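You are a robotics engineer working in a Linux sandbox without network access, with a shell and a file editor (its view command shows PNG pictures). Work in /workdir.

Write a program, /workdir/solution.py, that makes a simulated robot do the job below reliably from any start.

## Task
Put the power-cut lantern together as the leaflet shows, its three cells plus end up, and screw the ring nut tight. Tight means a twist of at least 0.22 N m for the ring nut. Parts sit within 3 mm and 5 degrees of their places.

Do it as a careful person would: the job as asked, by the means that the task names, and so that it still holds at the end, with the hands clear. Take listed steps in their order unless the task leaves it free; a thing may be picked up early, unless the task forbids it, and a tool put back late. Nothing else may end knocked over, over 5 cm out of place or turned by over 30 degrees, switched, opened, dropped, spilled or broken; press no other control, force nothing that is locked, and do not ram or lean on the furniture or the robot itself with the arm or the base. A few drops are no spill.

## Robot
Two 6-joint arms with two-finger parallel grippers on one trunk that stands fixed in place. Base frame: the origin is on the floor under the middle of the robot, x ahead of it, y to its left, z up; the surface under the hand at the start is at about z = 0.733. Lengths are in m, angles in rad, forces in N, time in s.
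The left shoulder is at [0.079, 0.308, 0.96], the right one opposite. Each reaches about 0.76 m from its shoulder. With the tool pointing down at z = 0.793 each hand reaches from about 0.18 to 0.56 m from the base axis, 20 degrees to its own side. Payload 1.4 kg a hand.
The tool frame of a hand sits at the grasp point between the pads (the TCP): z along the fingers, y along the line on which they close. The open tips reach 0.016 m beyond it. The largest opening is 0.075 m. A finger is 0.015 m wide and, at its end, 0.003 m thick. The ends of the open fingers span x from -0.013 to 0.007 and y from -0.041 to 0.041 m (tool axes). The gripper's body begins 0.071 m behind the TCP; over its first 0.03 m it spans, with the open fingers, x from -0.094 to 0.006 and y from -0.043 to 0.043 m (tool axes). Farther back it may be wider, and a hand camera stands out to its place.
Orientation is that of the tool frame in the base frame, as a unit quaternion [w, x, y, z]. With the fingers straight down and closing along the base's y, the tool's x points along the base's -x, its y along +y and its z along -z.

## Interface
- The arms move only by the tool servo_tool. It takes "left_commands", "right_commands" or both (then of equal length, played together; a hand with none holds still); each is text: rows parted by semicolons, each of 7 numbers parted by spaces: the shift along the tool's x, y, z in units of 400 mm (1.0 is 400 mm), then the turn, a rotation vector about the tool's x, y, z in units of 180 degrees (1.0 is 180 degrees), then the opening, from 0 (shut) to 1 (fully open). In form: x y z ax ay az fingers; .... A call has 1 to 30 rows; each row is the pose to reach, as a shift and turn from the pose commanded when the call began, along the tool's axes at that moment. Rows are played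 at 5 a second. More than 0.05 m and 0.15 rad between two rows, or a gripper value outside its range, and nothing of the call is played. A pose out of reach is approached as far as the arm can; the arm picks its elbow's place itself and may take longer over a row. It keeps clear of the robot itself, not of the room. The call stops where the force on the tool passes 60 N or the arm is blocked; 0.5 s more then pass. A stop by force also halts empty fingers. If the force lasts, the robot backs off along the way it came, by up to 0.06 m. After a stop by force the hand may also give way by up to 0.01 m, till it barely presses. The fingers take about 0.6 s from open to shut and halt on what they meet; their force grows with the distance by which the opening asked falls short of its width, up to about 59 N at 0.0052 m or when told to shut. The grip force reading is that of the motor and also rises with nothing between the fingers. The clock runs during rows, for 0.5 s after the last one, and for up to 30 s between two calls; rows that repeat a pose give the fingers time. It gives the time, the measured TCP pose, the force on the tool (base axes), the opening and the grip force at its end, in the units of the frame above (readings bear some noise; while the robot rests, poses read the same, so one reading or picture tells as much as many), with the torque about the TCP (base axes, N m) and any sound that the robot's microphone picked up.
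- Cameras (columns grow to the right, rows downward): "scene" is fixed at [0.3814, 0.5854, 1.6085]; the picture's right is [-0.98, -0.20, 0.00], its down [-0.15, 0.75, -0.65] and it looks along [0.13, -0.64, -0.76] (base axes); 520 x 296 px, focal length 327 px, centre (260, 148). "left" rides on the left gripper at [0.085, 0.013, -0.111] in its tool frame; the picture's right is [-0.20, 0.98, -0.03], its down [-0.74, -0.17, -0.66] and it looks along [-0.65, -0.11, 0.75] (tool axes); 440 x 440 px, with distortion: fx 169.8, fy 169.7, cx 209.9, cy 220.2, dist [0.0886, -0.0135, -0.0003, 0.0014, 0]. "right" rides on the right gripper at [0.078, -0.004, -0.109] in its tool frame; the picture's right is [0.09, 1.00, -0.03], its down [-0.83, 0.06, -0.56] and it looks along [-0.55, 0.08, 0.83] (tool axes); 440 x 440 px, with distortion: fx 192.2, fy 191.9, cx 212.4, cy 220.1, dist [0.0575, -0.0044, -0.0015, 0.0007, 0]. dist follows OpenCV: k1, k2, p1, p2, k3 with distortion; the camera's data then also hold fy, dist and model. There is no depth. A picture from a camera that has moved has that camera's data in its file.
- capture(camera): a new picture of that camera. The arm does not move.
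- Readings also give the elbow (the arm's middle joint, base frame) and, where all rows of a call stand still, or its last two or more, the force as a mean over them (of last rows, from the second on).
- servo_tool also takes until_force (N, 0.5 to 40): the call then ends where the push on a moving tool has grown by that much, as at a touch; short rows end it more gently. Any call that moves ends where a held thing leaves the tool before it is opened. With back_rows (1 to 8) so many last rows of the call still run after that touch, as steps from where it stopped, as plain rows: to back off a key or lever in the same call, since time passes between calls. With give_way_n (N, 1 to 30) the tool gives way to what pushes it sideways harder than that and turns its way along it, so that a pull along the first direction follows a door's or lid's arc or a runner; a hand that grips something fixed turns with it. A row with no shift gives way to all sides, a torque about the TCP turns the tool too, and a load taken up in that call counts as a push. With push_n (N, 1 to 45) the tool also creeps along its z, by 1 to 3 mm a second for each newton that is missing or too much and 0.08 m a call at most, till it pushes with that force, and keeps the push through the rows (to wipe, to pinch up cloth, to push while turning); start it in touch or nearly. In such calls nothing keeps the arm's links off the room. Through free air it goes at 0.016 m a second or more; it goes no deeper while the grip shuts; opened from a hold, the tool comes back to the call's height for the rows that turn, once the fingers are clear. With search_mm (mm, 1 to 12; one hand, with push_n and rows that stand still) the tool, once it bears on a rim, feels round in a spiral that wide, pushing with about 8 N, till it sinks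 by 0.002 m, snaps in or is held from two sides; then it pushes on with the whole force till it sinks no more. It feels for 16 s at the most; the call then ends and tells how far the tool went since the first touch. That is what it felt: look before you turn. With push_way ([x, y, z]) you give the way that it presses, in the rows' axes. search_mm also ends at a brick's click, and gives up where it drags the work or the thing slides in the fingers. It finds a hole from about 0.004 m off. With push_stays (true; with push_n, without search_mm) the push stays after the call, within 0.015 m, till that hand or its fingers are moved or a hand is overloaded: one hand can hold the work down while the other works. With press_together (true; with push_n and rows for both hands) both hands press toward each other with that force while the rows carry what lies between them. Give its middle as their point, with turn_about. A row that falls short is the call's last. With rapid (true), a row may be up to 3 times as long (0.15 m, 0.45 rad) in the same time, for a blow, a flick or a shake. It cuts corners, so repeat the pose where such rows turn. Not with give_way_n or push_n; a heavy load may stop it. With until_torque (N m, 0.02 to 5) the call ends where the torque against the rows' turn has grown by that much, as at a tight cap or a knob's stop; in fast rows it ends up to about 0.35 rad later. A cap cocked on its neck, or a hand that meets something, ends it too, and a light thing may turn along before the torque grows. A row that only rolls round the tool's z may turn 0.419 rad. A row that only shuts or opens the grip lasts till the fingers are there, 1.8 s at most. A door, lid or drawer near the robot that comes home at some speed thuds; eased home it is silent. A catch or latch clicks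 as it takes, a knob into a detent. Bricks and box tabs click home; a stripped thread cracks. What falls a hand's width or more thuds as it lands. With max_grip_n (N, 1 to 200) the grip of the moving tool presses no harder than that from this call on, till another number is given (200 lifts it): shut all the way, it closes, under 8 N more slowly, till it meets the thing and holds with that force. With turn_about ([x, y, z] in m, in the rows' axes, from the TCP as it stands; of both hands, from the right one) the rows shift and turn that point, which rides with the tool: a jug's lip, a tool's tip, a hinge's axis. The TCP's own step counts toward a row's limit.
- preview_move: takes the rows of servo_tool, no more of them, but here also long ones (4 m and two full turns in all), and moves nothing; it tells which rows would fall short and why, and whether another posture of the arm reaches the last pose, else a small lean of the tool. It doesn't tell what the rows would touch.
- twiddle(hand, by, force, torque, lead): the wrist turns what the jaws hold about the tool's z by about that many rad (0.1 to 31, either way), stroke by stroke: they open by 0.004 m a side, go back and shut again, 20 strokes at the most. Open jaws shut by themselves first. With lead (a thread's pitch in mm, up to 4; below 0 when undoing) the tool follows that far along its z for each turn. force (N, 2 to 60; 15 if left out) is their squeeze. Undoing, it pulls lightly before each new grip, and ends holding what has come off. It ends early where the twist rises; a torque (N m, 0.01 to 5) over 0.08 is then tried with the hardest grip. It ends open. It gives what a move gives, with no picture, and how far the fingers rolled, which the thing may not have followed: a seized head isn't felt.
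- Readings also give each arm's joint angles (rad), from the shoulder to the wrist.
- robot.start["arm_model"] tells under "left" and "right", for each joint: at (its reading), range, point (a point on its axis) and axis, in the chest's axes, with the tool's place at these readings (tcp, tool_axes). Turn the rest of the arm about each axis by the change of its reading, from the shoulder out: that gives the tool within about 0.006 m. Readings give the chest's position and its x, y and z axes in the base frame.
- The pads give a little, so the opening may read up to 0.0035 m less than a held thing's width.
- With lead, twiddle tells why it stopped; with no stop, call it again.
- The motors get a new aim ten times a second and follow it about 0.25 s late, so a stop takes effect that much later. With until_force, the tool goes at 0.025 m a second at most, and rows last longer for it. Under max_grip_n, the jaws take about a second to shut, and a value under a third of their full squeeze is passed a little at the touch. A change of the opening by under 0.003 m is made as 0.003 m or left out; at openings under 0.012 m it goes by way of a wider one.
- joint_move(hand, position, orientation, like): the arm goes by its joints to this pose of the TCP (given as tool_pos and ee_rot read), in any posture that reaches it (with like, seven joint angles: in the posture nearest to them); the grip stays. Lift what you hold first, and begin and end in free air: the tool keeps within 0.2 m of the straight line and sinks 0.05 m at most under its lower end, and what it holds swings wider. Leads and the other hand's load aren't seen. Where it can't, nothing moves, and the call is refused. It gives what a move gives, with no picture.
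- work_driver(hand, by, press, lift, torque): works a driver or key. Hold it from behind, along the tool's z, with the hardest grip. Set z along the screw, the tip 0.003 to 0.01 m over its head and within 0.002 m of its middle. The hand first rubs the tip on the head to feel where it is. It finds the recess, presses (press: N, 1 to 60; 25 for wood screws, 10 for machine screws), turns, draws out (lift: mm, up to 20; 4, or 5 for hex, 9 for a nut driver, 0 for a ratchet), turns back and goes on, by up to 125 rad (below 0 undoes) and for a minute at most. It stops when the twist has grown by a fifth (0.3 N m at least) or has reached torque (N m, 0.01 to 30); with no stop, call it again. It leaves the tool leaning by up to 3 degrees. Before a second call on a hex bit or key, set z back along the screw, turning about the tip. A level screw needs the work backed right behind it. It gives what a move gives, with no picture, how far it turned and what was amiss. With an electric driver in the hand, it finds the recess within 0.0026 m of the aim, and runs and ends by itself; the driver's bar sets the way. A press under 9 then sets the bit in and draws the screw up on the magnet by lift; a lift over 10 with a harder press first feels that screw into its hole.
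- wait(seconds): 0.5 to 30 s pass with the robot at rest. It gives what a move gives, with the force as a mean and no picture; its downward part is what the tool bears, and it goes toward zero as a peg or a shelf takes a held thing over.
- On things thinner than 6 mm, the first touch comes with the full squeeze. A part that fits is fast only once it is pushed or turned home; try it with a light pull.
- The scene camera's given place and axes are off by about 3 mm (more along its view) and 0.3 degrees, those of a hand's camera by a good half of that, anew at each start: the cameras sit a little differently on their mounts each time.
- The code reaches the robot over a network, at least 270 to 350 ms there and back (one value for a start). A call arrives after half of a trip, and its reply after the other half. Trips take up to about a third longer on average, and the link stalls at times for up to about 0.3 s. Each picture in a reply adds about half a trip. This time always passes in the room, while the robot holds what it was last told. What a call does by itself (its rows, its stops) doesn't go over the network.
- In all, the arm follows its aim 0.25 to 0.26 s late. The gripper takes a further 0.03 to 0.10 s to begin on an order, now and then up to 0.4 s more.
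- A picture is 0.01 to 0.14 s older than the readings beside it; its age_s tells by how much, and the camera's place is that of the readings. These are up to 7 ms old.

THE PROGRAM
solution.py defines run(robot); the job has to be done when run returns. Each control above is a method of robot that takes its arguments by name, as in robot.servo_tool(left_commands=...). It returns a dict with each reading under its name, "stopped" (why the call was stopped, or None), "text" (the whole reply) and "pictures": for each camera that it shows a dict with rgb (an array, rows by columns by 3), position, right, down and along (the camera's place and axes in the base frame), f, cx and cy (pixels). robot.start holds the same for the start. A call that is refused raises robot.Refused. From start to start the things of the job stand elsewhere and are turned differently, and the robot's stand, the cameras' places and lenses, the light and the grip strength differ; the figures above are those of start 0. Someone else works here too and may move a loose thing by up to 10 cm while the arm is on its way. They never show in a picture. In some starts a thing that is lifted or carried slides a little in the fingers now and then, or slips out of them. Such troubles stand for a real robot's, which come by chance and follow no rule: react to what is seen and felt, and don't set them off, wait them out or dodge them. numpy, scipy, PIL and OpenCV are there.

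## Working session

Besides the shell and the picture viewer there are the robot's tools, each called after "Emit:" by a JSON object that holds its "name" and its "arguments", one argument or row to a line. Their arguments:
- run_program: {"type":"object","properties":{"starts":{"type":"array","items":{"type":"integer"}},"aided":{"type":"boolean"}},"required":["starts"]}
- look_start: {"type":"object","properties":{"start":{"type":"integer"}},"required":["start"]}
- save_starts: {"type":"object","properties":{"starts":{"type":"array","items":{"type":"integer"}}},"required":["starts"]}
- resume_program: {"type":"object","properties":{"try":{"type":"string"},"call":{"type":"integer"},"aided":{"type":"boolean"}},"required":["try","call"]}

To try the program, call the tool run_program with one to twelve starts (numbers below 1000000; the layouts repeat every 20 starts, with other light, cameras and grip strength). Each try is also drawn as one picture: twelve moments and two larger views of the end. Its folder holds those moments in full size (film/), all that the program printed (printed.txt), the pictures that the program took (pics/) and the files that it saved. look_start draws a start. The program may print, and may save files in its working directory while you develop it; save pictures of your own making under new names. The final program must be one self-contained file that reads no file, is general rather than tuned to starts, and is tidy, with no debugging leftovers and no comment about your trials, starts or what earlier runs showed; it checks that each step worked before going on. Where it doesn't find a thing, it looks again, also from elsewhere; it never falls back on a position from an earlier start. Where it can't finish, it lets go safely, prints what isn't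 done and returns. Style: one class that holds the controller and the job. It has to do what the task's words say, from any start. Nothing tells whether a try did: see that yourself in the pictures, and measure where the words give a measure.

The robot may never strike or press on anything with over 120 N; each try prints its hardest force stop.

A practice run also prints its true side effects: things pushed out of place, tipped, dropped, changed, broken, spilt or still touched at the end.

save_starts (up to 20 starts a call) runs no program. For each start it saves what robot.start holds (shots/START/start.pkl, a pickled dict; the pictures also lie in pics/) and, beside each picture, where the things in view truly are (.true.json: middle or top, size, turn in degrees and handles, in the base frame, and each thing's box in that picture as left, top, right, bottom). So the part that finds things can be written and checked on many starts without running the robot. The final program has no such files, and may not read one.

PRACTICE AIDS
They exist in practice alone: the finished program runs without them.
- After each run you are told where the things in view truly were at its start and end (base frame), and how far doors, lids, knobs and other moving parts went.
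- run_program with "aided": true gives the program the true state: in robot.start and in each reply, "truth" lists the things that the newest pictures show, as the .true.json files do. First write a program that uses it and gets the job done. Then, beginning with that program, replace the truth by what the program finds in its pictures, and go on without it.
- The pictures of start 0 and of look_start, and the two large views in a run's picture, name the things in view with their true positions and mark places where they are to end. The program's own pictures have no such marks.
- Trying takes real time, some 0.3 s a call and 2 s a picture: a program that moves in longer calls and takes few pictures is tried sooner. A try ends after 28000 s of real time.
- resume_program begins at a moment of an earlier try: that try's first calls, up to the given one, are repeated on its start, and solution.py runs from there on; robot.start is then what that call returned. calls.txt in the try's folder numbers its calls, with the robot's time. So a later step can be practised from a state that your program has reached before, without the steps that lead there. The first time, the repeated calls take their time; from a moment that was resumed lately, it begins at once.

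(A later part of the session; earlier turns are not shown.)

```bash
cd /workdir; cat src/50_vision.py src/55_search.py src/58_look.py
```

```text
    # ---------------------------------------------------------------- pictures

    @staticmethod
    def camera_pose(picture):
        axes = np.array([picture["right"], picture["down"], picture["along"]]).T
        return pose(picture["position"], turn(twist(axes)))

    def snap(self, camera):
        """A new picture with its camera's data and the balls of the arms that may stand in its way."""
        picture = self.robot.capture(camera=camera.name)["pictures"][camera.name]
        screens = []
        for arm in self.arms:
            centres, radii = self.body_balls(arm, arm.angles, self.width(arm))
            screens.append(np.c_[carry(inverse(camera.pose), centres), 1.2 * radii + 2 * MM])
        image = cv2.GaussianBlur(np.asarray(picture["rgb"], np.float32), (0, 0), 0.6)
        return Record(camera=camera, pose=camera.pose, image=image, maps=self.make_maps(image),
                      screens=np.vstack(screens), lens=np.asarray(picture.get("dist", np.zeros(5))),
                      focus=np.array([picture["f"], picture.get("fy", picture["f"])]),
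                      centre=np.array([picture["cx"], picture["cy"]]) - 0.5)

    @staticmethod
    def make_maps(image):
        """Per pixel: the edge's strength and doubled direction, and the colour as in TINTS."""
        scale = 3 + 0.06 * image.mean(2, keepdims=True)
        dx, dy = (cv2.Sobel(image, cv2.CV_32F, a, 1 - a) / 8 / scale for a in (1, 0))
        power = 1 + (dx * dx + dy * dy).sum(2)
        red, green, blue = np.moveaxis(np.log(image + 6), 2, 0)
        return Record(edges=np.dstack([(dx * dx - dy * dy).sum(2) / power, 2 * (dx * dy).sum(2) / power]),
                      tints=np.dstack([(red + green + blue) / 3, red - green, green - blue]))

    @staticmethod
    def project(view, points):
        """Pixels of points, and whether each lies in the picture."""
        local = (points - place_of(view.pose)) @ axes_of(view.pose)
        depth = np.maximum(local[..., 2], 1e-3)
        x, y = np.clip(local[..., 0] / depth, -3, 3), np.clip(local[..., 1] / depth, -3, 3)
        k1, k2, p1, p2, k3 = view.lens
        r2 = x * x + y * y
        scale = 1 + r2 * (k1 + r2 * (k2 + r2 * k3))
        pixels = view.centre + view.focus * np.stack(
            [x * scale + 2 * p1 * x * y + p2 * (r2 + 2 * x * x),
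             y * scale + 2 * p2 * x * y + p1 * (r2 + 2 * y * y)], -1)
        size = np.array(view.image.shape[1::-1])
        return pixels, (local[..., 2] > 0.02) & (r2 < 2.6) & ((pixels > 2) & (pixels < size - 3)).all(-1)

    @staticmethod
    def sample(image, pixels, method=cv2.INTER_LINEAR):
        return cv2.remap(image, pixels.astype(np.float32), None, method, borderMode=cv2.BORDER_REPLICATE)

    @staticmethod
    def screened(points, balls):
        """Whether a ball stands between the origin and each point."""
        balls = balls[norm(balls[:, :3], axis=1) > 1.3 * balls[:, 3]]
        along = np.clip(unit(points) @ balls[:, :3].T, 0, norm(points, axis=-1, keepdims=True))
        return ((balls[:, :3] ** 2).sum(1) + along * (along - 2 * unit(points) @ balls[:, :3].T)
                < balls[:, 3] ** 2).any(-1)

    def visible(self, view, points, things=()):
        """Whether each point is in the picture, behind no arm and none of the things."""
        seen = self.project(view, points)[1]
        seen[seen] = ~self.screened(carry(inverse(view.pose), points[seen]), view.screens)
        for thing in things:
            for solid, frame in self.pieces(thing):
                if not solid.clear and seen.any():
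                    back = inverse(frame)
                    seen[seen] = ~self.solid_hides(solid, carry(back, place_of(view.pose)),
                                                   carry(back, points[seen]))
        return seen

    def outline(self, view, things, others=(), pitch=2.5):
        """Points, tangents and the things' numbers along their visible edges, about pitch pixels apart."""
        edges = [np.zeros((0, 10))]
        for number, thing in enumerate(things):
            for solid, frame in self.pieces(thing):
                eye = carry(inverse(frame), place_of(view.pose))
                spacing = pitch * max(norm(eye - Z * solid.points[:, 1].mean()), 0.08) / view.focus[0]
                points, tangents, normals = self.solid_edges(solid, eye, spacing)
                edges.append(np.c_[carry(frame, points), tangents @ axes_of(frame).T,
                                   carry(frame, points + 0.15 * MM * normals), [number] * len(points)])
        edges = np.vstack(edges)
        edges = edges[self.visible(view, edges[:, 6:9], [*things, *others])]
        return edges[:, :3], edges[:, 3:6], edges[:, 9].astype(int)

    def edge_pixels(self, view, points, tangents):
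        """Pixels of edge points and the directions across the edges there."""
        pixels = self.project(view, points)[0]
        along = unit(self.project(view, points + 0.1 * MM * tangents)[0] - pixels)
        return pixels, along[..., ::-1] * [1, -1]

    # ---------------------------------------------------------------- fitting

    def crossings(self, view, pixels, across, span):
        """Offsets and strengths (0 to 1) of the edges met across each pixel, within span."""
        offsets = np.arange(-span - 1.5, span + 1.6, 0.5)
        lines = pixels[:, None] + offsets[:, None] * across[:, None]
        along = across[:, None, ::-1] * [1, -1]
        colour = sum(self.sample(view.image, lines + side * along, cv2.INTER_CUBIC)
                     for side in (-1, 0, 1)) / 3
        slope = norm(colour[:, 2:] - colour[:, :-2], axis=2)
        left, middle, right = slope[:, :-2], slope[:, 1:-1], slope[:, 2:]
        peak = (middle > left) & (middle >= right)
        shift = 0.25 * (right - left) / np.maximum(2 * middle - left - right, 1e-6)
        contrast = (middle / (3 + 0.06 * colour[:, 2:-2].mean(2))) ** 2
        return offsets[2:-2] + peak * shift, peak * contrast / (1 + contrast)

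    def edge_slopes(self, view, things):
        """Pixels and cross directions of the things' edges, and how far they move with each slot."""
        points, tangents, owners = self.outline(view, things)
        pixels, across = self.edge_pixels(view, points, tangents)
        moved = self.project(view, points[:, None] + 1e-5 * np.eye(3))[0] - pixels[:, None]
        shifts = (moved * across[:, None]).sum(2) / 1e-5
        steps = np.hstack([shifts, np.cross(points, shifts)])
        slopes = -steps @ self.slopes(view.camera, ORIGIN)
        for number, thing in enumerate(things):
            slopes[owners == number] += steps[owners == number] @ self.slopes(thing, ORIGIN)
        return pixels, across, slopes

    def fit(self, view):
        """Correct the filter till the things' outlines lie on the edges of the newest picture."""
        total, doubt = np.zeros(len(self.doubt)), self.doubt
        for span in (10, 5, 3, 2):
            pixels, across, slopes = self.edge_slopes(view, self.things)
            if len(pixels) == 0:
                break
            offsets, strengths = self.crossings(view, pixels, across, span)
            expected = np.sqrt(np.abs((slopes @ self.doubt * slopes).sum(1, keepdims=True)))
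            change = 0 * total
            for blur in np.geomspace(span / 2, max(span / 6, 0.5), 6):
                blur = np.minimum(blur, 0.6 + 1.2 * expected)
                shares = strengths * np.exp(-0.5 * ((offsets - (slopes @ change)[:, None]) / blur) ** 2)
                weights = shares / (0.25 + shares.sum(1, keepdims=True)) / (2 * blur) ** 2
                stiffness = (slopes.T * weights.sum(1)) @ slopes
                doubt = np.linalg.solve(np.eye(len(total)) + self.doubt @ stiffness, self.doubt)
                change = doubt @ (slopes.T @ (weights * offsets).sum(1) + stiffness @ total) - total
            self.correct(change)
            total, view.pose = total + change, view.camera.pose
        self.doubt = (doubt + doubt.T) / 2

    # ---------------------------------------------------------------- finding

    def faces(self, thing, eye):
        """Points on the faces of a thing that are turned to the eye, each followed by its tint."""
        found, patch = [], (RINGS[thing.kind][0][1] * MM / 4) ** 2
        for solid, frame in self.pieces(thing):
            for start, end, normal, colour in zip(solid.points, solid.points[1:], solid.normals, solid.colours):
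                order = np.arange(round(np.pi * (start[0] + end[0]) * norm(end - start) / patch))
                radius, height = (start + np.outer((order + 0.5) / max(len(order), 1), end - start) + 0.2 * MM * normal).T
                out = np.c_[np.cos(2.4 * order), np.sin(2.4 * order), 0 * order]
                points = carry(frame, out * radius[:, None] + Z * height[:, None])
                normals = (out * normal[0] + Z * normal[1]) @ axes_of(frame).T
                points = points[(unit(eye - points) * normals).sum(1) > 0.25]
                found.append(np.c_[points, np.tile(TINTS[colour], (len(points), 1))])
        return np.vstack(found)

    def sketch(self, view, things, others):
        """A sample of the edges and coloured spots that things show in a view."""
        points, tangents, _ = self.outline(view, things, others, 3)
        spots = np.vstack([np.zeros((0, 9))] + [self.faces(thing, place_of(view.pose)) for thing in things])
        spots = spots[self.visible(view, spots[:, :3], [*things, *others])]
        spots, step = spots[::len(spots) // 80 + 1], len(points) // 160 + 1
        return Record(points=points[::step], tangents=tangents[::step], spots=spots[:, :3], tints=spots[:, 3:])

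    def stock_sketch(self, kind, slant, distance):
        """The sketch of a lone part in its own axes, as seen from its x side, slant away from its top."""
        if (kind, slant, distance) not in self.sketches:
            axes = spin(Y, slant + np.pi)
            eye = pose(PARTS[kind].middle * MM * Z - distance * axes[:, 2], axes)
            focus = 3.2 * distance / np.sqrt(RINGS[kind][0][1]) / MM
            view = Record(pose=eye, image=np.zeros((9999, 9999, 0)), screens=np.zeros((0, 4)),
                          lens=np.zeros(5), focus=np.full(2, focus), centre=np.full(2, 5000))
            self.sketches[kind, slant, distance] = self.sketch(view, [Record(kind=kind, pose=np.eye(4))], ())
        return self.sketches[kind, slant, distance]

    def likeness(self, view, sketch, motions):
        """From 0 to 1: how well the sketch suits the picture after each of the motions."""
        if len(sketch.points) == 0 or len(sketch.spots) == 0:
            return np.zeros(len(motions))
        if len(motions) > 500:
            return np.concatenate([self.likeness(view, sketch, half) for half in np.array_split(motions, 2)])
        pixels, across = self.edge_pixels(view, carry(motions, sketch.points),
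                                          sketch.tangents @ np.swapaxes(axes_of(motions), 1, 2))
        found, u, v = self.sample(view.maps.edges, pixels), across[..., 0], across[..., 1]
        edges = (found[..., 0] * (u * u - v * v) + found[..., 1] * 2 * u * v).mean(1)
        found = self.sample(view.maps.tints, self.project(view, carry(motions, sketch.spots))[0])
        misses = (((found - sketch.tints[:, :3]) / sketch.tints[:, 3:]) ** 2).sum(2)
        return (0.15 + edges) * (1 / (1 + misses ** 3 / 4)).mean(1)

    def glance(self, view, kind, poses):
        """The likeness of a part at each of many poses, by stock sketches that ignore its spin."""
        eyes = (inverse(poses) @ view.pose)[:, :3, 3] - PARTS[kind].middle * MM * Z
        poses = poses @ pose(ORIGIN, spin(Z, np.arctan2(eyes[:, 1], eyes[:, 0])))
        bins, owners = np.unique(np.round(np.c_[np.arccos(unit(eyes)[:, 2]) / 0.15,
                                                np.log(norm(eyes, axis=1)) / 0.5]), axis=0, return_inverse=True)
        scores = np.zeros(len(poses))
        for number, (slant, distance) in enumerate(bins):
            sketch = self.stock_sketch(kind, 0.15 * slant, np.exp(0.5 * distance))
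            scores[owners.ravel() == number] = self.likeness(view, sketch, poses[owners.ravel() == number])
        return scores

    def resting(self, kind, places, yaws, lying):
        """Poses of a part with its middle over places: upright, or lying with its top toward yaws."""
        part = PARTS[kind]
        height = self.table.pose[2, 3] + (part.side if lying else part.middle) * MM
        axes = spin(Z, yaws) @ spin(Y, np.pi / 2 * lying)
        return pose(places * [1, 1, 0] + height * Z, axes) @ pose(-part.middle * MM * Z)

    @staticmethod
    def middle(thing):
        return place_of(thing.pose @ pose(PARTS[thing.kind].middle * MM * Z))

    def footroom(self, kind, places, others):
        """The gap between a part whose middle is at each of the places and the nearest other thing."""
        gaps = [norm((places - self.middle(thing))[..., :2], axis=-1) - RINGS[thing.kind][0][1] * MM
                for thing in others if thing.parent is self.table]
        return np.min(gaps + [np.ones(places.shape[:-1])], 0) - RINGS[kind][0][1] * MM

    def likely_places(self, view, kind, height, others):
        """Free places over the table, some pixels apart, where a picture shows one of a part's colours."""
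        eye, step = place_of(view.pose), 1.8 / view.focus[0]
        bearing, slant = grid(np.arange(0, 2 * np.pi, step), np.tan(np.arange(step, 1.3, step)))
        places = eye + (eye[2] - height) * (np.c_[slant * np.cos(bearing), slant * np.sin(bearing), 0 * slant] - Z)
        places = places[(np.abs(places[:, :2] - [0.53, 0]) < [0.36, 0.62]).all(1)]
        places = places[self.project(view, places)[1]]
        colours = {colour for solid, _ in self.pieces(Record(kind=kind, pose=np.eye(4))) for colour in solid.colours}
        suits = sum(norm((view.maps.tints - TINTS[colour][:3]) / TINTS[colour][3:], axis=2) < 1.5
                    for colour in colours - {"m"})
        column, row = np.round(self.project(view, places)[0]).astype(int).T
        places = places[cv2.blur(suits.astype(np.float32), (7, 7))[row, column] > 0.3]
        return places[self.visible(view, places, others) & (self.footroom(kind, places, others) > -4 * MM)]

    def proposals(self, view, kind, lying, others):
        """The few poses on the table at which a part suits one picture best."""
        height = self.middle(Record(kind=kind, pose=self.resting(kind, ORIGIN, 0, lying)))[2]
        places = self.likely_places(view, kind, height, others)
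        if len(places) == 0:
            return []
        which, yaws = grid(np.arange(len(places)), np.arange(0, 360, 20) * DEG if lying else [0])
        poses = self.resting(kind, places[which], yaws, lying)
        scores, best = self.glance(view, kind, poses), []
        for _ in range(4):
            best.append(poses[scores.argmax()])
            scores[norm(places[which] - places[which[scores.argmax()]], axis=1) < 0.02] = -1
        return best

    def judge(self, views, thing, others, motions=np.eye(4)[None]):
        """A thing's likeness after each of the motions, as a mean over the views that show it."""
        total, weights = 0, len(views)
        for view in views:
            sketch = self.sketch(view, [thing], others)
            weight = np.sqrt(len(sketch.points))
            total, weights = total + weight * self.likeness(view, sketch, motions), weights + weight
        return total / weights

    def polish(self, views, kind, where, others):
        """The pose on the table near where at which a part suits the views best, with its likeness."""
        trial = Record(kind=kind, pose=where)
        middle, lying = PARTS[kind].middle * MM * Z, where[2, 2] < 0.5
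        turns = {"base": grid([0], np.arange(0, 120, 12)), "nut": grid([0, 180 * lying], [0, 45, 90, 135])}
        for scale in (1, 0.5, 0.25):
            steps = self.random.normal(size=(150, 6)) * scale * MM_DEG * [3, 3, 0, 0, 0, 14 * lying]
            motions = nudge(steps, self.middle(trial))
            scores = self.judge(views, trial, others, motions)
            trial.pose, trial.likeness = motions[scores.argmax()] @ trial.pose, scores.max()
            if scale == 1 and kind in turns:
                trial = max((Record(kind=kind, pose=trial.pose @ nudge(np.r_[ORIGIN, X * flip * DEG], middle)
                                    @ pose(ORIGIN, spin(Z, angle * DEG))) for flip, angle in zip(*turns[kind])),
                            key=lambda turned: self.judge(views, turned, others)[0])
        return trial

    def search(self, views, kind, lying):
        """The best pose on the table for a missing part in these views, with its likeness."""
        others = self.things
        poses = np.array([where for view in views for where in self.proposals(view, kind, lying, others)])
        if len(poses) == 0:
            return Record(likeness=0)
        middles = place_of(poses @ pose(PARTS[kind].middle * MM * Z))
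        shown = np.array([self.visible(view, middles, others) for view in views])
        scores = (shown * [self.glance(view, kind, poses) for view in views]).sum(0) / (shown.sum(0) + len(views) / 5)
        trials = []
        for _ in range(2):
            trials.append(self.polish(views, kind, poses[scores.argmax()], others))
            scores[norm(middles - middles[scores.argmax()], axis=1) < 0.02] = -1
        return max(trials, key=lambda trial: trial.likeness)

    def catch(self, view, frame, doubt):
        """Shift the things on a frame, within a covariance, if that makes them suit the picture clearly better."""
        sketch = self.sketch(view, self.riders(frame), self.others(frame))
        if len(sketch.points) < 20:
            return
        slopes = self.slopes(frame, ORIGIN) - self.slopes(view.camera, ORIGIN)
        variances, ways = np.linalg.eigh(slopes @ doubt @ slopes.T)
        changes = doubt @ slopes.T @ (ways / np.sqrt(np.abs(variances) + 1e-14))
        ways = (slopes @ changes).T
        pixels = self.project(view, carry(nudge(np.vstack([0 * ways[0], 0.01 * ways])), sketch.points))[0]
        mixes, sizes, _ = np.linalg.svd((pixels[1:] - pixels[0]).reshape(6, -1) * 100, full_matrices=False)
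        sizes /= np.sqrt(len(sketch.points))
        if sizes[0] < 2:
            return
        shares = np.transpose(grid(*(np.linspace(-3.3, 3.3, int(3 * size) | 1) * (size > 0.7) for size in sizes[:3])))
        shares = np.vstack([ORIGIN, shares[norm(shares, axis=1) < 3.6]]) @ mixes.T[:3]
        scores = self.likeness(view, sketch, nudge(shares @ ways)) - 0.002 * (shares ** 2).sum(1)
        if scores.max() > scores[0] + 0.03:
            self.doubt = doubt
            self.correct(changes @ shares[scores.argmax()])
            view.pose = view.camera.pose

    # ---------------------------------------------------------------- looking

    def look(self, camera, *restless):
        """Take a picture and learn from it; the restless things may have slid or been shoved meanwhile."""
        view = self.snap(camera)
        self.views.append(view)
        self.catch(view, self.table, self.doubt)
        for thing in restless:
            creep, jump = (HELD_CREEP, HELD_JUMP) if self.holder(thing) else (LOOSE_CREEP, LOOSE_JUMP)
            self.doubt = self.loosened(thing, creep)
            self.catch(view, thing, self.loosened(thing, jump))
        self.fit(view)
        for thing in self.things:
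            sketch = self.sketch(view, self.riders(thing), self.others(thing))
            if thing.parent is not self.base and len(sketch.points) > 20 and len(sketch.spots) > 20:
                thing.likeness = self.likeness(view, sketch, np.eye(4)[None])[0]
                thing.misses = (thing.misses + 1) * (thing.likeness < LEAST_LIKENESS)
        return view

    def check(self, camera, *things):
        """Look at things that have to be about where they were."""
        self.look(camera, *things)
        for thing in things:
            if not self.grips(arm, thing) if (arm := self.holder(thing)) else thing.misses:
                thing.misses = LOST
                raise RuntimeError(f"the {thing.kind} isn't where it was")

    def missing(self):
        return [part for part in self.parts if part not in self.things]

    def discover(self, kinds, least, fallen):
        """Search the recent views for missing parts of these kinds, upright or else fallen over."""
        for kind in kinds:
            for part in (part for part in self.missing() if part.kind == kind):
                stances = {False, kind == "nut" or fallen and PARTS[kind].side > 0}
                found = max((self.search(self.views, kind, lying) for lying in stances), key=lambda trial: trial.likeness)
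                if found.likeness < least:
                    break
                self.attach(part, self.table, found.pose, self.rest_doubt(found.pose))

    @staticmethod
    def rest_doubt(where):
        """How far, in mm and degrees, a thing on the table may be from the pose first given to it."""
        return [5, 5, 0, 0, 0, 8] if where[2, 2] > 0.5 else [5, 5, 1, 2, 2, 10]

    def lookout(self, arm, number):
        x, y, z, yaw, tilt = LOOKOUTS[number]
        return self.solve(arm, pose([x, arm.side * y, z], aim(arm.side * yaw * DEG, tilt * DEG)))[0]

    def look_about(self, number):
        """Take a picture with each empty hand from one of its lookouts."""
        for arm in self.arms:
            if not self.load(arm) and self.crowding(arm, self.lookout(arm, number)[None]) > 0:
                self.travel(arm, self.lookout(arm, number))
                self.look(arm.camera)

    def first_survey(self):
        """Find the parts, and learn the errors of the arms and cameras on the way."""
        for arm in self.arms:
            self.travel(arm, self.lookout(arm, 0))
        view = self.look(self.scene)
        self.discover(SEARCH_ORDER[:4], 0.35, False)
        self.fit(view)
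        for number in range(len(LOOKOUTS)):
            self.look_about(number)
            if number >= 2:
                self.discover(SEARCH_ORDER, 0.25, False)
        if self.missing():
            self.survey()
        places = np.array([self.middle(part)[:2] for part in self.parts])
        self.area, self.room = ConvexHull(places), ConvexHull(np.r_[places, ROBOT_SIDES])

    def survey(self):
        """Look anew for whatever is missing or wasn't seen in its place."""
        self.views = self.views[-1:]
        for number in range(len(LOOKOUTS)):
            self.look_about(number)
            if number == 0:
                self.look(self.scene)
            for thing in self.things:
                if thing.misses and len(self.riders(thing)) == 1 and not self.holder(thing):
                    self.forget(thing)
            if number >= 1:
                self.discover(SEARCH_ORDER, 0.25 if number > 1 else 0.4, True)
            if not self.missing():
                return
        raise RuntimeError(f"the {self.missing()[0].kind} is nowhere to be seen")
```

```bash
cd /workdir; cat src/60_plan.py src/70_handle.py
```

```text
    # ---------------------------------------------------------------- keeping clear

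    @staticmethod
    def gaps(things, centres):
        """The distance from each point to the nearest of the things."""
        squares = np.ones(centres.shape[:-1], np.float32)
        for thing in things:
            x, y, z = np.moveaxis(((centres - place_of(thing.pose)) @ axes_of(thing.pose)).astype(np.float32), -1, 0)
            radius = np.sqrt(x * x + y * y)
            for inner, outer, foot, top in np.float32(RINGS[thing.kind]) * np.float32(MM):
                squares = np.minimum(squares, (radius - radius.clip(inner, outer)) ** 2 + (z - z.clip(foot, top)) ** 2)
        return np.sqrt(squares)

    @staticmethod
    def outside(hull, places):
        """How far each place lies outside a convex patch of the table."""
        return (places[..., :2] @ hull.equations[:, :2].T + hull.equations[:, 2]).max(-1)

    def clearance(self, things, centres):
        """The distance from each point to the things, the table, the robot's trunk and unknown ground."""
        height = centres[..., 2] - self.table.pose[2, 3]
        trunk = np.maximum(centres[..., 0] - TRUNK_FRONT, centres[..., 2] - TRUNK_TOP)
        unknown = np.maximum(FREE_BORDER - self.outside(self.room, centres), height - FREE_HEIGHT)
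        return np.minimum.reduce([self.gaps(things, centres), height, trunk, unknown])

    @staticmethod
    def tightness(gaps, radii):
        """A cost for how near a set of balls comes to something; the fingers' small ones may come nearest."""
        room = ((gaps - radii) / (1 * MM + 0.25 * radii)).min(-1)
        return np.where(room > 0.6, 2 / np.maximum(room, 0.6), np.inf)

    def hardship(self, arm, tools, width, things, rise=0.03):
        """A cost for holding each pose, lifting from it and backing away; infinite where that can't be done."""
        costs, back = np.zeros(len(tools)), self.way_back(tools)
        for shift in (ORIGIN, back, back / 2, rise * Z, rise * Z / 2):
            some = np.flatnonzero(np.isfinite(costs))
            if len(some):
                angles, slack = self.solve(arm, (pose(shift) @ tools)[some])
                costs[some[slack <= 0]] = np.inf
                some, angles, slack = some[slack > 0], angles[slack > 0], slack[slack > 0]
            if len(some):
                centres, radii = self.body_balls(arm, angles, width)
                cost = self.tightness(self.clearance(things, centres), radii) + 0.1 / (slack + 0.07)
                costs[some] = np.maximum(costs[some], cost + 0.1 * (angles[:, 4:] ** 2).sum(1))
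        return costs

    @staticmethod
    def way_back(tools):
        """The shift that takes open fingers off what is between them."""
        return 0.06 * unit(Z - 0.7 * tools[..., :3, 2])

    def crowding(self, arm, path, avoid=()):
        """The least gap that an arm and its load keep at each posture, also to the other arm in its postures."""
        centres, radii = self.body_balls(arm, path, max(arm.opening, self.width(arm)), True)
        gaps = self.clearance(self.others(arm.hand), centres)
        other = self.other(arm)
        for angles in (other.angles, *avoid):
            balls, sizes = self.body_balls(other, angles, FULL_OPENING)
            fingers = carry(self.hand_at(other, angles), FINGER_BALL[:3])
            for ball, size in [*zip(balls[sizes > 0.02], sizes[sizes > 0.02]), (fingers, FINGER_BALL[3])]:
                gaps = np.minimum(gaps, norm(centres - ball, axis=-1) - size - ARM_GAP)
        return (gaps - radii).min(-1)

    def detours(self, arm, angles):
        """A posture, and some above it or drawn in from it."""
        tool = self.hand_at(arm, angles)
        up, inward = grid([0.04, 0.1, 0.18, 0.28], [0, 0.12])
        shifts = np.outer(up, Z) + np.outer(inward, unit((arm.origin - place_of(tool)) * [1, 1, 0]))
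        return [angles, *np.clip(self.solve(arm, pose(shifts) @ tool)[0], JOINT_LOW + 0.1, JOINT_HIGH - 0.1)]

    def travel(self, arm, goal):
        """Go to a posture by the shortest way that keeps well clear of everything."""
        def stretch(begin, end):
            rows = self.length(begin, end)
            gaps = self.crowding(arm, np.linspace(begin, end, int(2.5 * rows) + 2))
            return rows * np.mean(1 + (np.maximum(0.035 - gaps, 0) / 0.012) ** 3) + 1000 * (gaps.min() < least)

        least = min(0.003, self.crowding(arm, np.array([arm.angles, goal])).min() - 0.003)
        firsts = [(stretch(arm.angles, via), via) for via in self.detours(arm, arm.angles)]
        lasts = [(stretch(via, goal), via) for via in self.detours(arm, goal)]
        ways = [(a + b + self.length(first, last), a + b, first, last) for a, first in firsts for b, last in lasts]
        best, corners = 1000, None
        for bound, ends, first, last in sorted(ways, key=lambda way: way[0]):
            if bound < best and (cost := ends + stretch(first, last)) < best:
                best, corners = cost, [arm.angles, first, last, goal]
        if corners is None:
            raise RuntimeError(f"the {arm.name} arm finds no free way")
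        self.follow(arm, np.vstack([begin + np.outer(self.eased(self.length(begin, end)), end - begin)
                                    for begin, end in zip(corners, corners[1:]) if begin is not end]))

    # ---------------------------------------------------------------- planning

    @staticmethod
    def grasps(kind, angles):
        """Poses of the tool in a part's axes, with the fingers at these angles to its axis."""
        height = PARTS[kind].floor + 2.5 + 6.5 * (np.abs(np.sin(angles)) + np.abs(np.cos(angles)))
        return pose(np.multiply.outer(height * MM, Z), aim(0, angles)) @ pose(-PAD)

    @staticmethod
    def gape(kind, seated=False):
        """How far the fingers open around a part."""
        return (PARTS[kind].width + 10 if seated else PARTS[kind].gape) * MM

    def holds(self, kind, where, seated, things):
        """For each arm and each angle of the fingers to a part: the least cost of holding it there, and the grasp."""
        angles, spins = grid(GRASP_ANGLES, np.arange(0, 360, 15) * DEG)
        up = axes_of(where)[2]
        if abs(up[2]) < 0.7:
            spins = spins + np.arctan2(up[1], up[0])
        grasps = pose(ORIGIN, spin(Z, spins)) @ self.grasps(kind, angles)
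        tools, width = where @ grasps, self.gape(kind, seated)
        balls = self.hand_balls(width)
        own = self.gaps([Record(kind=kind, pose=np.eye(4))], carry(self.grasps(kind, GRASP_ANGLES), balls[:, :3]))
        own = np.repeat(self.tightness(own, balls[:, 3]), len(angles) // len(GRASP_ANGLES))
        some = (np.abs(tools[:, 2, 1]) < 0.2) & (tools[:, 2, 2] < 0.05) & np.isfinite(own)
        costs = np.full((2, len(tools)), np.inf)
        for number, arm in enumerate(self.arms):
            costs[number, some] = own[some] + self.hardship(arm, tools[some], width, things, self.rise(kind, seated))
        costs = costs.reshape(2, len(GRASP_ANGLES), -1)
        return costs.min(2), grasps.reshape(len(GRASP_ANGLES), -1, 4, 4)[np.arange(len(GRASP_ANGLES)), costs.argmin(2)]

    def landing(self, part, goal, seated):
        """The cost and the tool's pose for putting a held part down at a goal, turned as suits the arm."""
        spins = np.arange(0, 360, 5) * DEG
        tools = goal @ pose(ORIGIN, spin(Z, spins)) @ inverse(part.local)
        costs = self.hardship(self.holder(part), tools, self.gape(part.kind, seated), self.others(part), self.rise(part.kind, seated))
        costs += 5 * tools[:, 2, 1] ** 2 + 3 * (part is self.base) * np.abs(np.sin(spins / 2 * (3 if len(self.riders(part)) == 1 else 1)))
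        return costs.min(), tools[costs.argmin()]

    @staticmethod
    def rise(kind, seated):
        """From how high a part comes straight down."""
        return (PARTS[kind].rise if seated else 35) * MM

    def seats(self, kind):
        """The free poses for a part of this kind, in the base's axes."""
        places = (CUP_PLACES if kind == "cell" else ORIGIN[None]) + PARTS[kind].seat * MM * Z
        return [pose(place) for place in places if not any(
            thing.kind == kind and norm(place_of(thing.local) - place) < 0.02 for thing in self.riders(self.base))]

    def free_spots(self, part, spacing=0.05):
        """Places among the parts, and so surely on the table, with room for this one."""
        spots = np.transpose(grid(np.arange(0.26, 0.66, spacing), np.arange(-0.4, 0.41, spacing), [0]))
        return spots[(self.outside(self.area, spots) < 0.01) & (self.footroom(part.kind, spots, self.others(part)) > 0.025)]

    def rests(self, part):
        """Poses on the table in which a part may be put down on its way, to be gripped anew."""
        spots = self.free_spots(part)
        poses = list(self.resting(part.kind, spots, 0, 0))
        if part.pose[2, 2] < 0.7 and PARTS[part.kind].side:
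            which, yaws = grid(np.argsort(spots[:, 0] - 0.3 * np.abs(spots[:, 1]))[:8], np.arange(0, 360, 30) * DEG)
            poses += list(self.resting(part.kind, spots[which], yaws, 1))
        return poses

    def route(self, part, goals, seated):
        """The first leg of the best way to bring a part to one of the goals, if need be in stages."""
        others, arm = self.others(part), self.holder(part)
        picks, grasps = self.holds(part.kind, part.pose, False, others)
        stages, tables, firsts = [], [], []
        for more, final in ((goals, seated), (self.rests(part), False)):
            for stage in more:
                stages.append(stage)
                tables.append(self.holds(part.kind, stage, final, others)[0])
                firsts.append(np.full_like(picks, self.landing(part, stage, final)[0]) if arm else picks + tables[-1])
            togo = np.where(np.arange(len(stages)) < len(goals), 0, HOPELESS if arm else np.inf)[:, None, None]
            for _ in range(3):
                togo = np.minimum(togo, (tables + (tables + togo).min(0)).min((1, 2), keepdims=True) + STAGE_COST)
            totals = firsts + togo
            if totals.min() < STAGE_COST + 4 or not arm and np.isinf(picks.min() + np.min(tables)):
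                break
        stage, side, angle = np.unravel_index(totals.argmin(), totals.shape)
        return Record(cost=totals.min(), part=part, arm=arm or self.arms[side], grasp=grasps[side, angle],
                      goal=stages[stage], seated=seated and stage < len(goals))

    def outlook(self, site, loose):
        """What it would cost to fit the loose parts if the base stood at this pose."""
        shift = site @ inverse(self.base.pose)
        lantern = [Record(kind=thing.kind, pose=shift @ thing.pose) for thing in self.riders(self.base)]
        total = 0
        for kind in PARTS:
            alike = sorted((part for part in loose if part.kind == kind), key=lambda part: part.pose[1, 3])
            loose = [part for part in loose if part.kind != kind]
            for part, seat in zip(alike, sorted((site @ seat for seat in self.seats(kind)), key=lambda seat: seat[1, 3])):
                picks, puts = (np.minimum(self.holds(kind, where, where is seat, lantern + loose)[0], HOPELESS)
                               for where in (part.pose, seat))
                total += min((picks + puts).min(), picks.min() + puts.min() + 2 * STAGE_COST)
                lantern.append(Record(kind=kind, pose=seat))
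        return total

    def sites(self, spot, count):
        """Poses of the base on a spot, turned so that its free cups face the arms as well as may be."""
        sites = self.resting("base", spot, np.arange(0, 360 if self.riders(self.base)[1:] else 120, 12) * DEG, False)
        cups = unit(np.array([place_of(sites @ seat) - spot for seat in self.seats("cell") or [np.eye(4)]])[..., :2])
        ways = np.array([arm.origin - spot for arm in self.arms])[:, :2]
        facing = (cups @ unit(ways).T - 4 * np.maximum(norm(ways, axis=1) - 0.54, 0)).max(2).min(0)
        return list(sites[np.argsort(-facing)[:count]])

    def better_site(self, loose):
        """The first leg of a move of the base that is worth its cost, if there is one."""
        present = self.outlook(self.base.pose, loose)
        if present < EASY_COST * len(loose):
            return None
        spots = sorted(self.free_spots(self.base, 0.04), key=lambda spot: norm(spot - WORK_SPOT))[:9]
        sites = [self.sites(spot, 1)[0] for spot in spots + [place_of(self.base.pose)]]
        rated = sorted(((self.outlook(site, loose), site) for site in sites), key=lambda pair: pair[0])
        rated += [(self.outlook(site, loose), site) for _, best in rated[:2] for site in self.sites(place_of(best), 5)[1:]]
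        for cost, site in sorted(rated, key=lambda pair: pair[0])[:3]:
            leg = self.route(self.base, [site], False)
            if cost + leg.cost + STAGE_COST < present:
                return leg
        return None

    # ---------------------------------------------------------------- handling

    def park(self, arm):
        if np.abs(arm.angles - self.lookout(arm, 0)).max() > 0.1:
            self.travel(arm, self.lookout(arm, 0))

    def settle(self, arm, tool, within):
        """Bring the fingers to a pose, by small steps once near, as the joints stick and slip."""
        for _ in range(4):
            miss = carry(tool, PAD) - carry(arm.hand.pose, PAD)
            if norm(miss * [1, 1, 0.6]) < within:
                break
            self.slide(arm, tool, 0.008)

    def grips(self, arm, part):
        """Whether the fingers stand as far apart as this part is wide."""
        return -4.5 < self.width(arm) / MM - PARTS[part.kind].width < 4

    def pick(self, arm, part, grasp):
        """Grip a part and lift it."""
        self.park(self.other(arm))
        arm.opening = self.gape(part.kind)
        tool = part.pose @ grasp
        self.travel(arm, self.solve(arm, pose(self.way_back(tool)) @ tool)[0])
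        self.check(arm.camera, part)
        self.slide(arm, pose(self.way_back(tool) / 4) @ part.pose @ grasp)
        self.check(arm.camera, part)
        self.settle(arm, part.pose @ grasp, 1.5 * MM)
        self.set_fingers(arm, 0, GRIP_FORCE)
        if not self.grips(arm, part):
            part.misses = LOST
            raise RuntimeError(f"the grip on the {part.kind} reads {self.width(arm) / MM:.0f} mm")
        aside = carry(inverse(arm.hand.pose) @ part.pose @ grasp, PAD)[1] * arm.hand.pose[:3, 1]
        self.attach(part, arm.hand, pose(-aside) @ part.pose, [1, 0.7, 1, 1, 1, 1])
        self.hoist(arm, part)
        self.weigh(arm)
        self.check(arm.camera, part)

    def hoist(self, arm, part):
        """Raise a held part straight up, clear of the table or of the lantern."""
        facts, place = PARTS[part.kind], place_of(inverse(self.base.pose) @ part.pose)
        inside = part is not self.base and norm(place[:2]) < 0.04
        height = (facts.seat + facts.rise) * MM - place[2] if inside else 0.04
        self.slide(arm, pose(height * Z) @ arm.hand.pose, lift=facts.weight)

    def watch(self, worker, point, postures):
        """Bring the other hand to where its camera sees the work from the side."""
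        arm = self.other(worker)
        x, y, up, yaw, tilt = self.random.uniform([0.25, -0.55, 0.12, -2, 0.3], [0.75, 0.55, 0.36, 2, 1.3], (4000, 5)).T
        tools = pose(np.c_[x, y, self.table.pose[2, 3] + up], aim(yaw, tilt))
        angles, slack = self.solve(arm, tools)
        eyes = tools @ arm.camera.local
        sights = place_of(eyes) - point
        blind = unit((place_of(worker.camera.pose) - point) * [1, 1, 0])
        merits = norm(np.cross(unit(sights), blind), axis=1) ** 2 / np.maximum(norm(sights, axis=1), 0.22)
        merits *= (slack > 0.1) * np.exp(-0.1 * norm(angles - self.lookout(arm, 0), axis=1) ** 2)
        marks = np.vstack([point + 0.03 * np.eye(3), point - 0.03 * np.eye(3), carry(self.base.pose, 2 * CUP_PLACES)])
        seen = carry(inverse(eyes), marks)
        merits *= (norm(seen[..., :2], axis=2) < seen[..., 2]).all(1)
        some = np.argsort(-merits)[:min(400, np.count_nonzero(merits))]
        merits[some] *= self.crowding(arm, angles[some], postures) > 0.03
        for number in some:
            balls = np.vstack([np.c_[self.body_balls(each, posture, self.width(each))]
                               for each, posture in ((worker, worker.angles), (arm, angles[number]))])
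            eye = place_of(eyes[number])
            merits[number] *= (1 - self.screened(marks - eye, balls - np.r_[eye, -6 * MM]).mean()) ** 2
        if len(some) and merits[some].max() > 0:
            self.travel(arm, angles[some[merits[some].argmax()]])

    def over(self, part, goal, height):
        """The pose of the tool that holds a part in line with a goal, so high above it."""
        righted = turn(np.cross(part.pose[:3, 2], goal[:3, 2])) @ axes_of(part.pose)
        return pose(place_of(goal) + height * Z, righted) @ inverse(part.local)

    def bring(self, arm, part, goal, seated):
        """Carry a part over a goal."""
        cost, tool = self.landing(part, goal, seated)
        if np.isinf(cost):
            raise RuntimeError(f"the {part.kind} can't be put down as it is held")
        self.park(self.other(arm))
        self.travel(arm, self.solve(arm, pose(self.rise(part.kind, seated) * Z) @ tool)[0])
        self.weigh(arm)

    def release(self, arm, part, onto, where):
        """Open the fingers and back away."""
        self.attach(part, onto, where, [1.5, 1.5, 2.5, 2, 2, 3] if onto is self.base else self.rest_doubt(where))
        self.set_fingers(arm, self.gape(part.kind, onto is self.base))
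        self.slide(arm, pose(self.way_back(arm.hand.pose)) @ arm.hand.pose, lift=0)

    def put_down(self, arm, part, goal):
        """Set a held part on the table."""
        self.bring(arm, part, goal, False)
        self.check(arm.camera, part)
        self.slide(arm, self.over(part, goal, 8 * MM))
        self.check(arm.camera, part)
        self.slide(arm, self.over(part, goal, -5 * MM), 0.003)
        self.release(arm, part, self.table, self.over(part, pose(place_of(part.pose - goal) * [1, 1, 0]) @ goal, 0) @ part.local)
        self.check(arm.camera, part)

    def height(self, part, seat):
        """How high a part is above a seat that is given in the base's axes."""
        return place_of(inverse(self.base.pose @ seat) @ part.pose)[2]

    def jiggle(self, arm, tool):
        """Feel round a pose in a spiral that widens and narrows again."""
        angles = np.linspace(0, 6 * np.pi, 26)
        shifts = 2.5 * MM * np.sin(angles / 6)[:, None] * (spin(Z, angles) @ X)
        self.follow(arm, self.solve(arm, pose(shifts) @ tool)[0])

    def lower(self, arm, part, seat, height, enough, pace):
        """Lower a part toward a height over its seat, and tell whether it has sunk below enough."""
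        self.slide(arm, self.over(part, self.base.pose @ seat, height), pace)
        if self.height(part, seat) > enough:
            self.jiggle(arm, self.over(part, self.base.pose @ seat, max(height, self.height(part, seat) - 12 * MM)))
        return self.height(part, seat) < enough

    def thread(self, arm, part, seat, gate):
        """Bring a part down through a narrow gate, watched from two sides."""
        for height in np.arange(gate + 6 * MM, self.height(part, seat), 0.03)[:0:-1]:
            if not self.lower(arm, part, seat, height, height + 10 * MM, 0.012):
                raise RuntimeError(f"the {part.kind} sticks")
        for _ in range(4):
            self.slide(arm, self.over(part, self.base.pose @ seat, gate + 6 * MM))
            self.check(arm.camera, part, self.base)
            self.look(self.other(arm).camera)
            self.settle(arm, self.over(part, self.base.pose @ seat, gate + 4 * MM), 1.2 * MM)
            if self.lower(arm, part, seat, max(gate - 13 * MM, -6 * MM), max(gate - 5 * MM, 2.5 * MM), 0.003):
                return
        raise RuntimeError(f"the {part.kind} doesn't go in")

    def insert(self, arm, part, seat):
        """Put a held part into its seat, which is given in the base's axes, and see that it sits there."""
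        gates, watcher = np.array(PARTS[part.kind].gates) * MM, self.other(arm)
        self.bring(arm, part, self.base.pose @ seat, True)
        self.check(arm.camera, part, self.base)
        tool = self.over(part, self.base.pose @ seat, 0)
        self.watch(arm, carry(self.base.pose @ seat, gates[0] * Z), self.solve(arm, pose([ORIGIN, self.way_back(tool)]) @ tool)[0])
        self.look(watcher.camera)
        for gate in gates:
            self.thread(arm, part, seat, gate)
        for height in np.arange(-5 * MM, self.height(part, seat) - 6.5 * MM, 0.03)[::-1]:
            if not self.lower(arm, part, seat, height, height + 12 * MM, 0.008):
                raise RuntimeError(f"the {part.kind} sticks")
        self.check(arm.camera, part, self.base)
        self.look(watcher.camera)
        if self.height(part, seat) > 3.5 * MM:
            raise RuntimeError(f"the {part.kind} isn't down in its place")
        self.release(arm, part, self.base, part.pose)
        self.look(arm.camera, self.base)
        self.look(watcher.camera)

    def drag(self, part):
        """Draw a part that lies out of reach nearer, with the shut fingertips on its top."""
        arm = min(self.arms, key=lambda arm: norm(arm.origin - place_of(part.pose)))
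        way = unit((arm.origin - place_of(part.pose)) * [1, 1, 0])
        tilts, rolls = grid(np.arange(30, 75, 5) * DEG, np.arange(-90, 91, 15) * DEG)
        tools = pose(8 * MM * way + (RINGS[part.kind][-1][3] + 4) * MM * Z,
                     aim(np.arctan2(-way[1], -way[0]), tilts) @ spin(Z, rolls)) @ pose(-FINGERTIP)
        costs = sum(self.hardship(arm, pose(place_of(part.pose) + shift) @ tools, 0, self.others(part))
                    for shift in (ORIGIN, DRAG_LENGTH * way))
        if np.isinf(costs.min()):
            raise RuntimeError(f"the {part.kind} is out of reach")
        touch = tools[costs.argmin()]
        self.park(self.other(arm))
        self.set_fingers(arm, 0, GRIP_FORCE)
        self.travel(arm, self.solve(arm, pose(place_of(part.pose) + self.way_back(touch)) @ touch)[0])
        self.check(arm.camera, part)
        self.settle(arm, pose(place_of(part.pose) + 4 * MM * Z) @ touch, 3 * MM)
        self.slide(arm, pose(place_of(part.pose)) @ touch, lift=-DRAG_FORCE)
        self.slide(arm, pose(place_of(part.pose) + DRAG_LENGTH * way) @ touch, 0.004)
        self.slide(arm, pose(0.05 * Z) @ arm.hand.pose, lift=0)
        self.forget(part)
```

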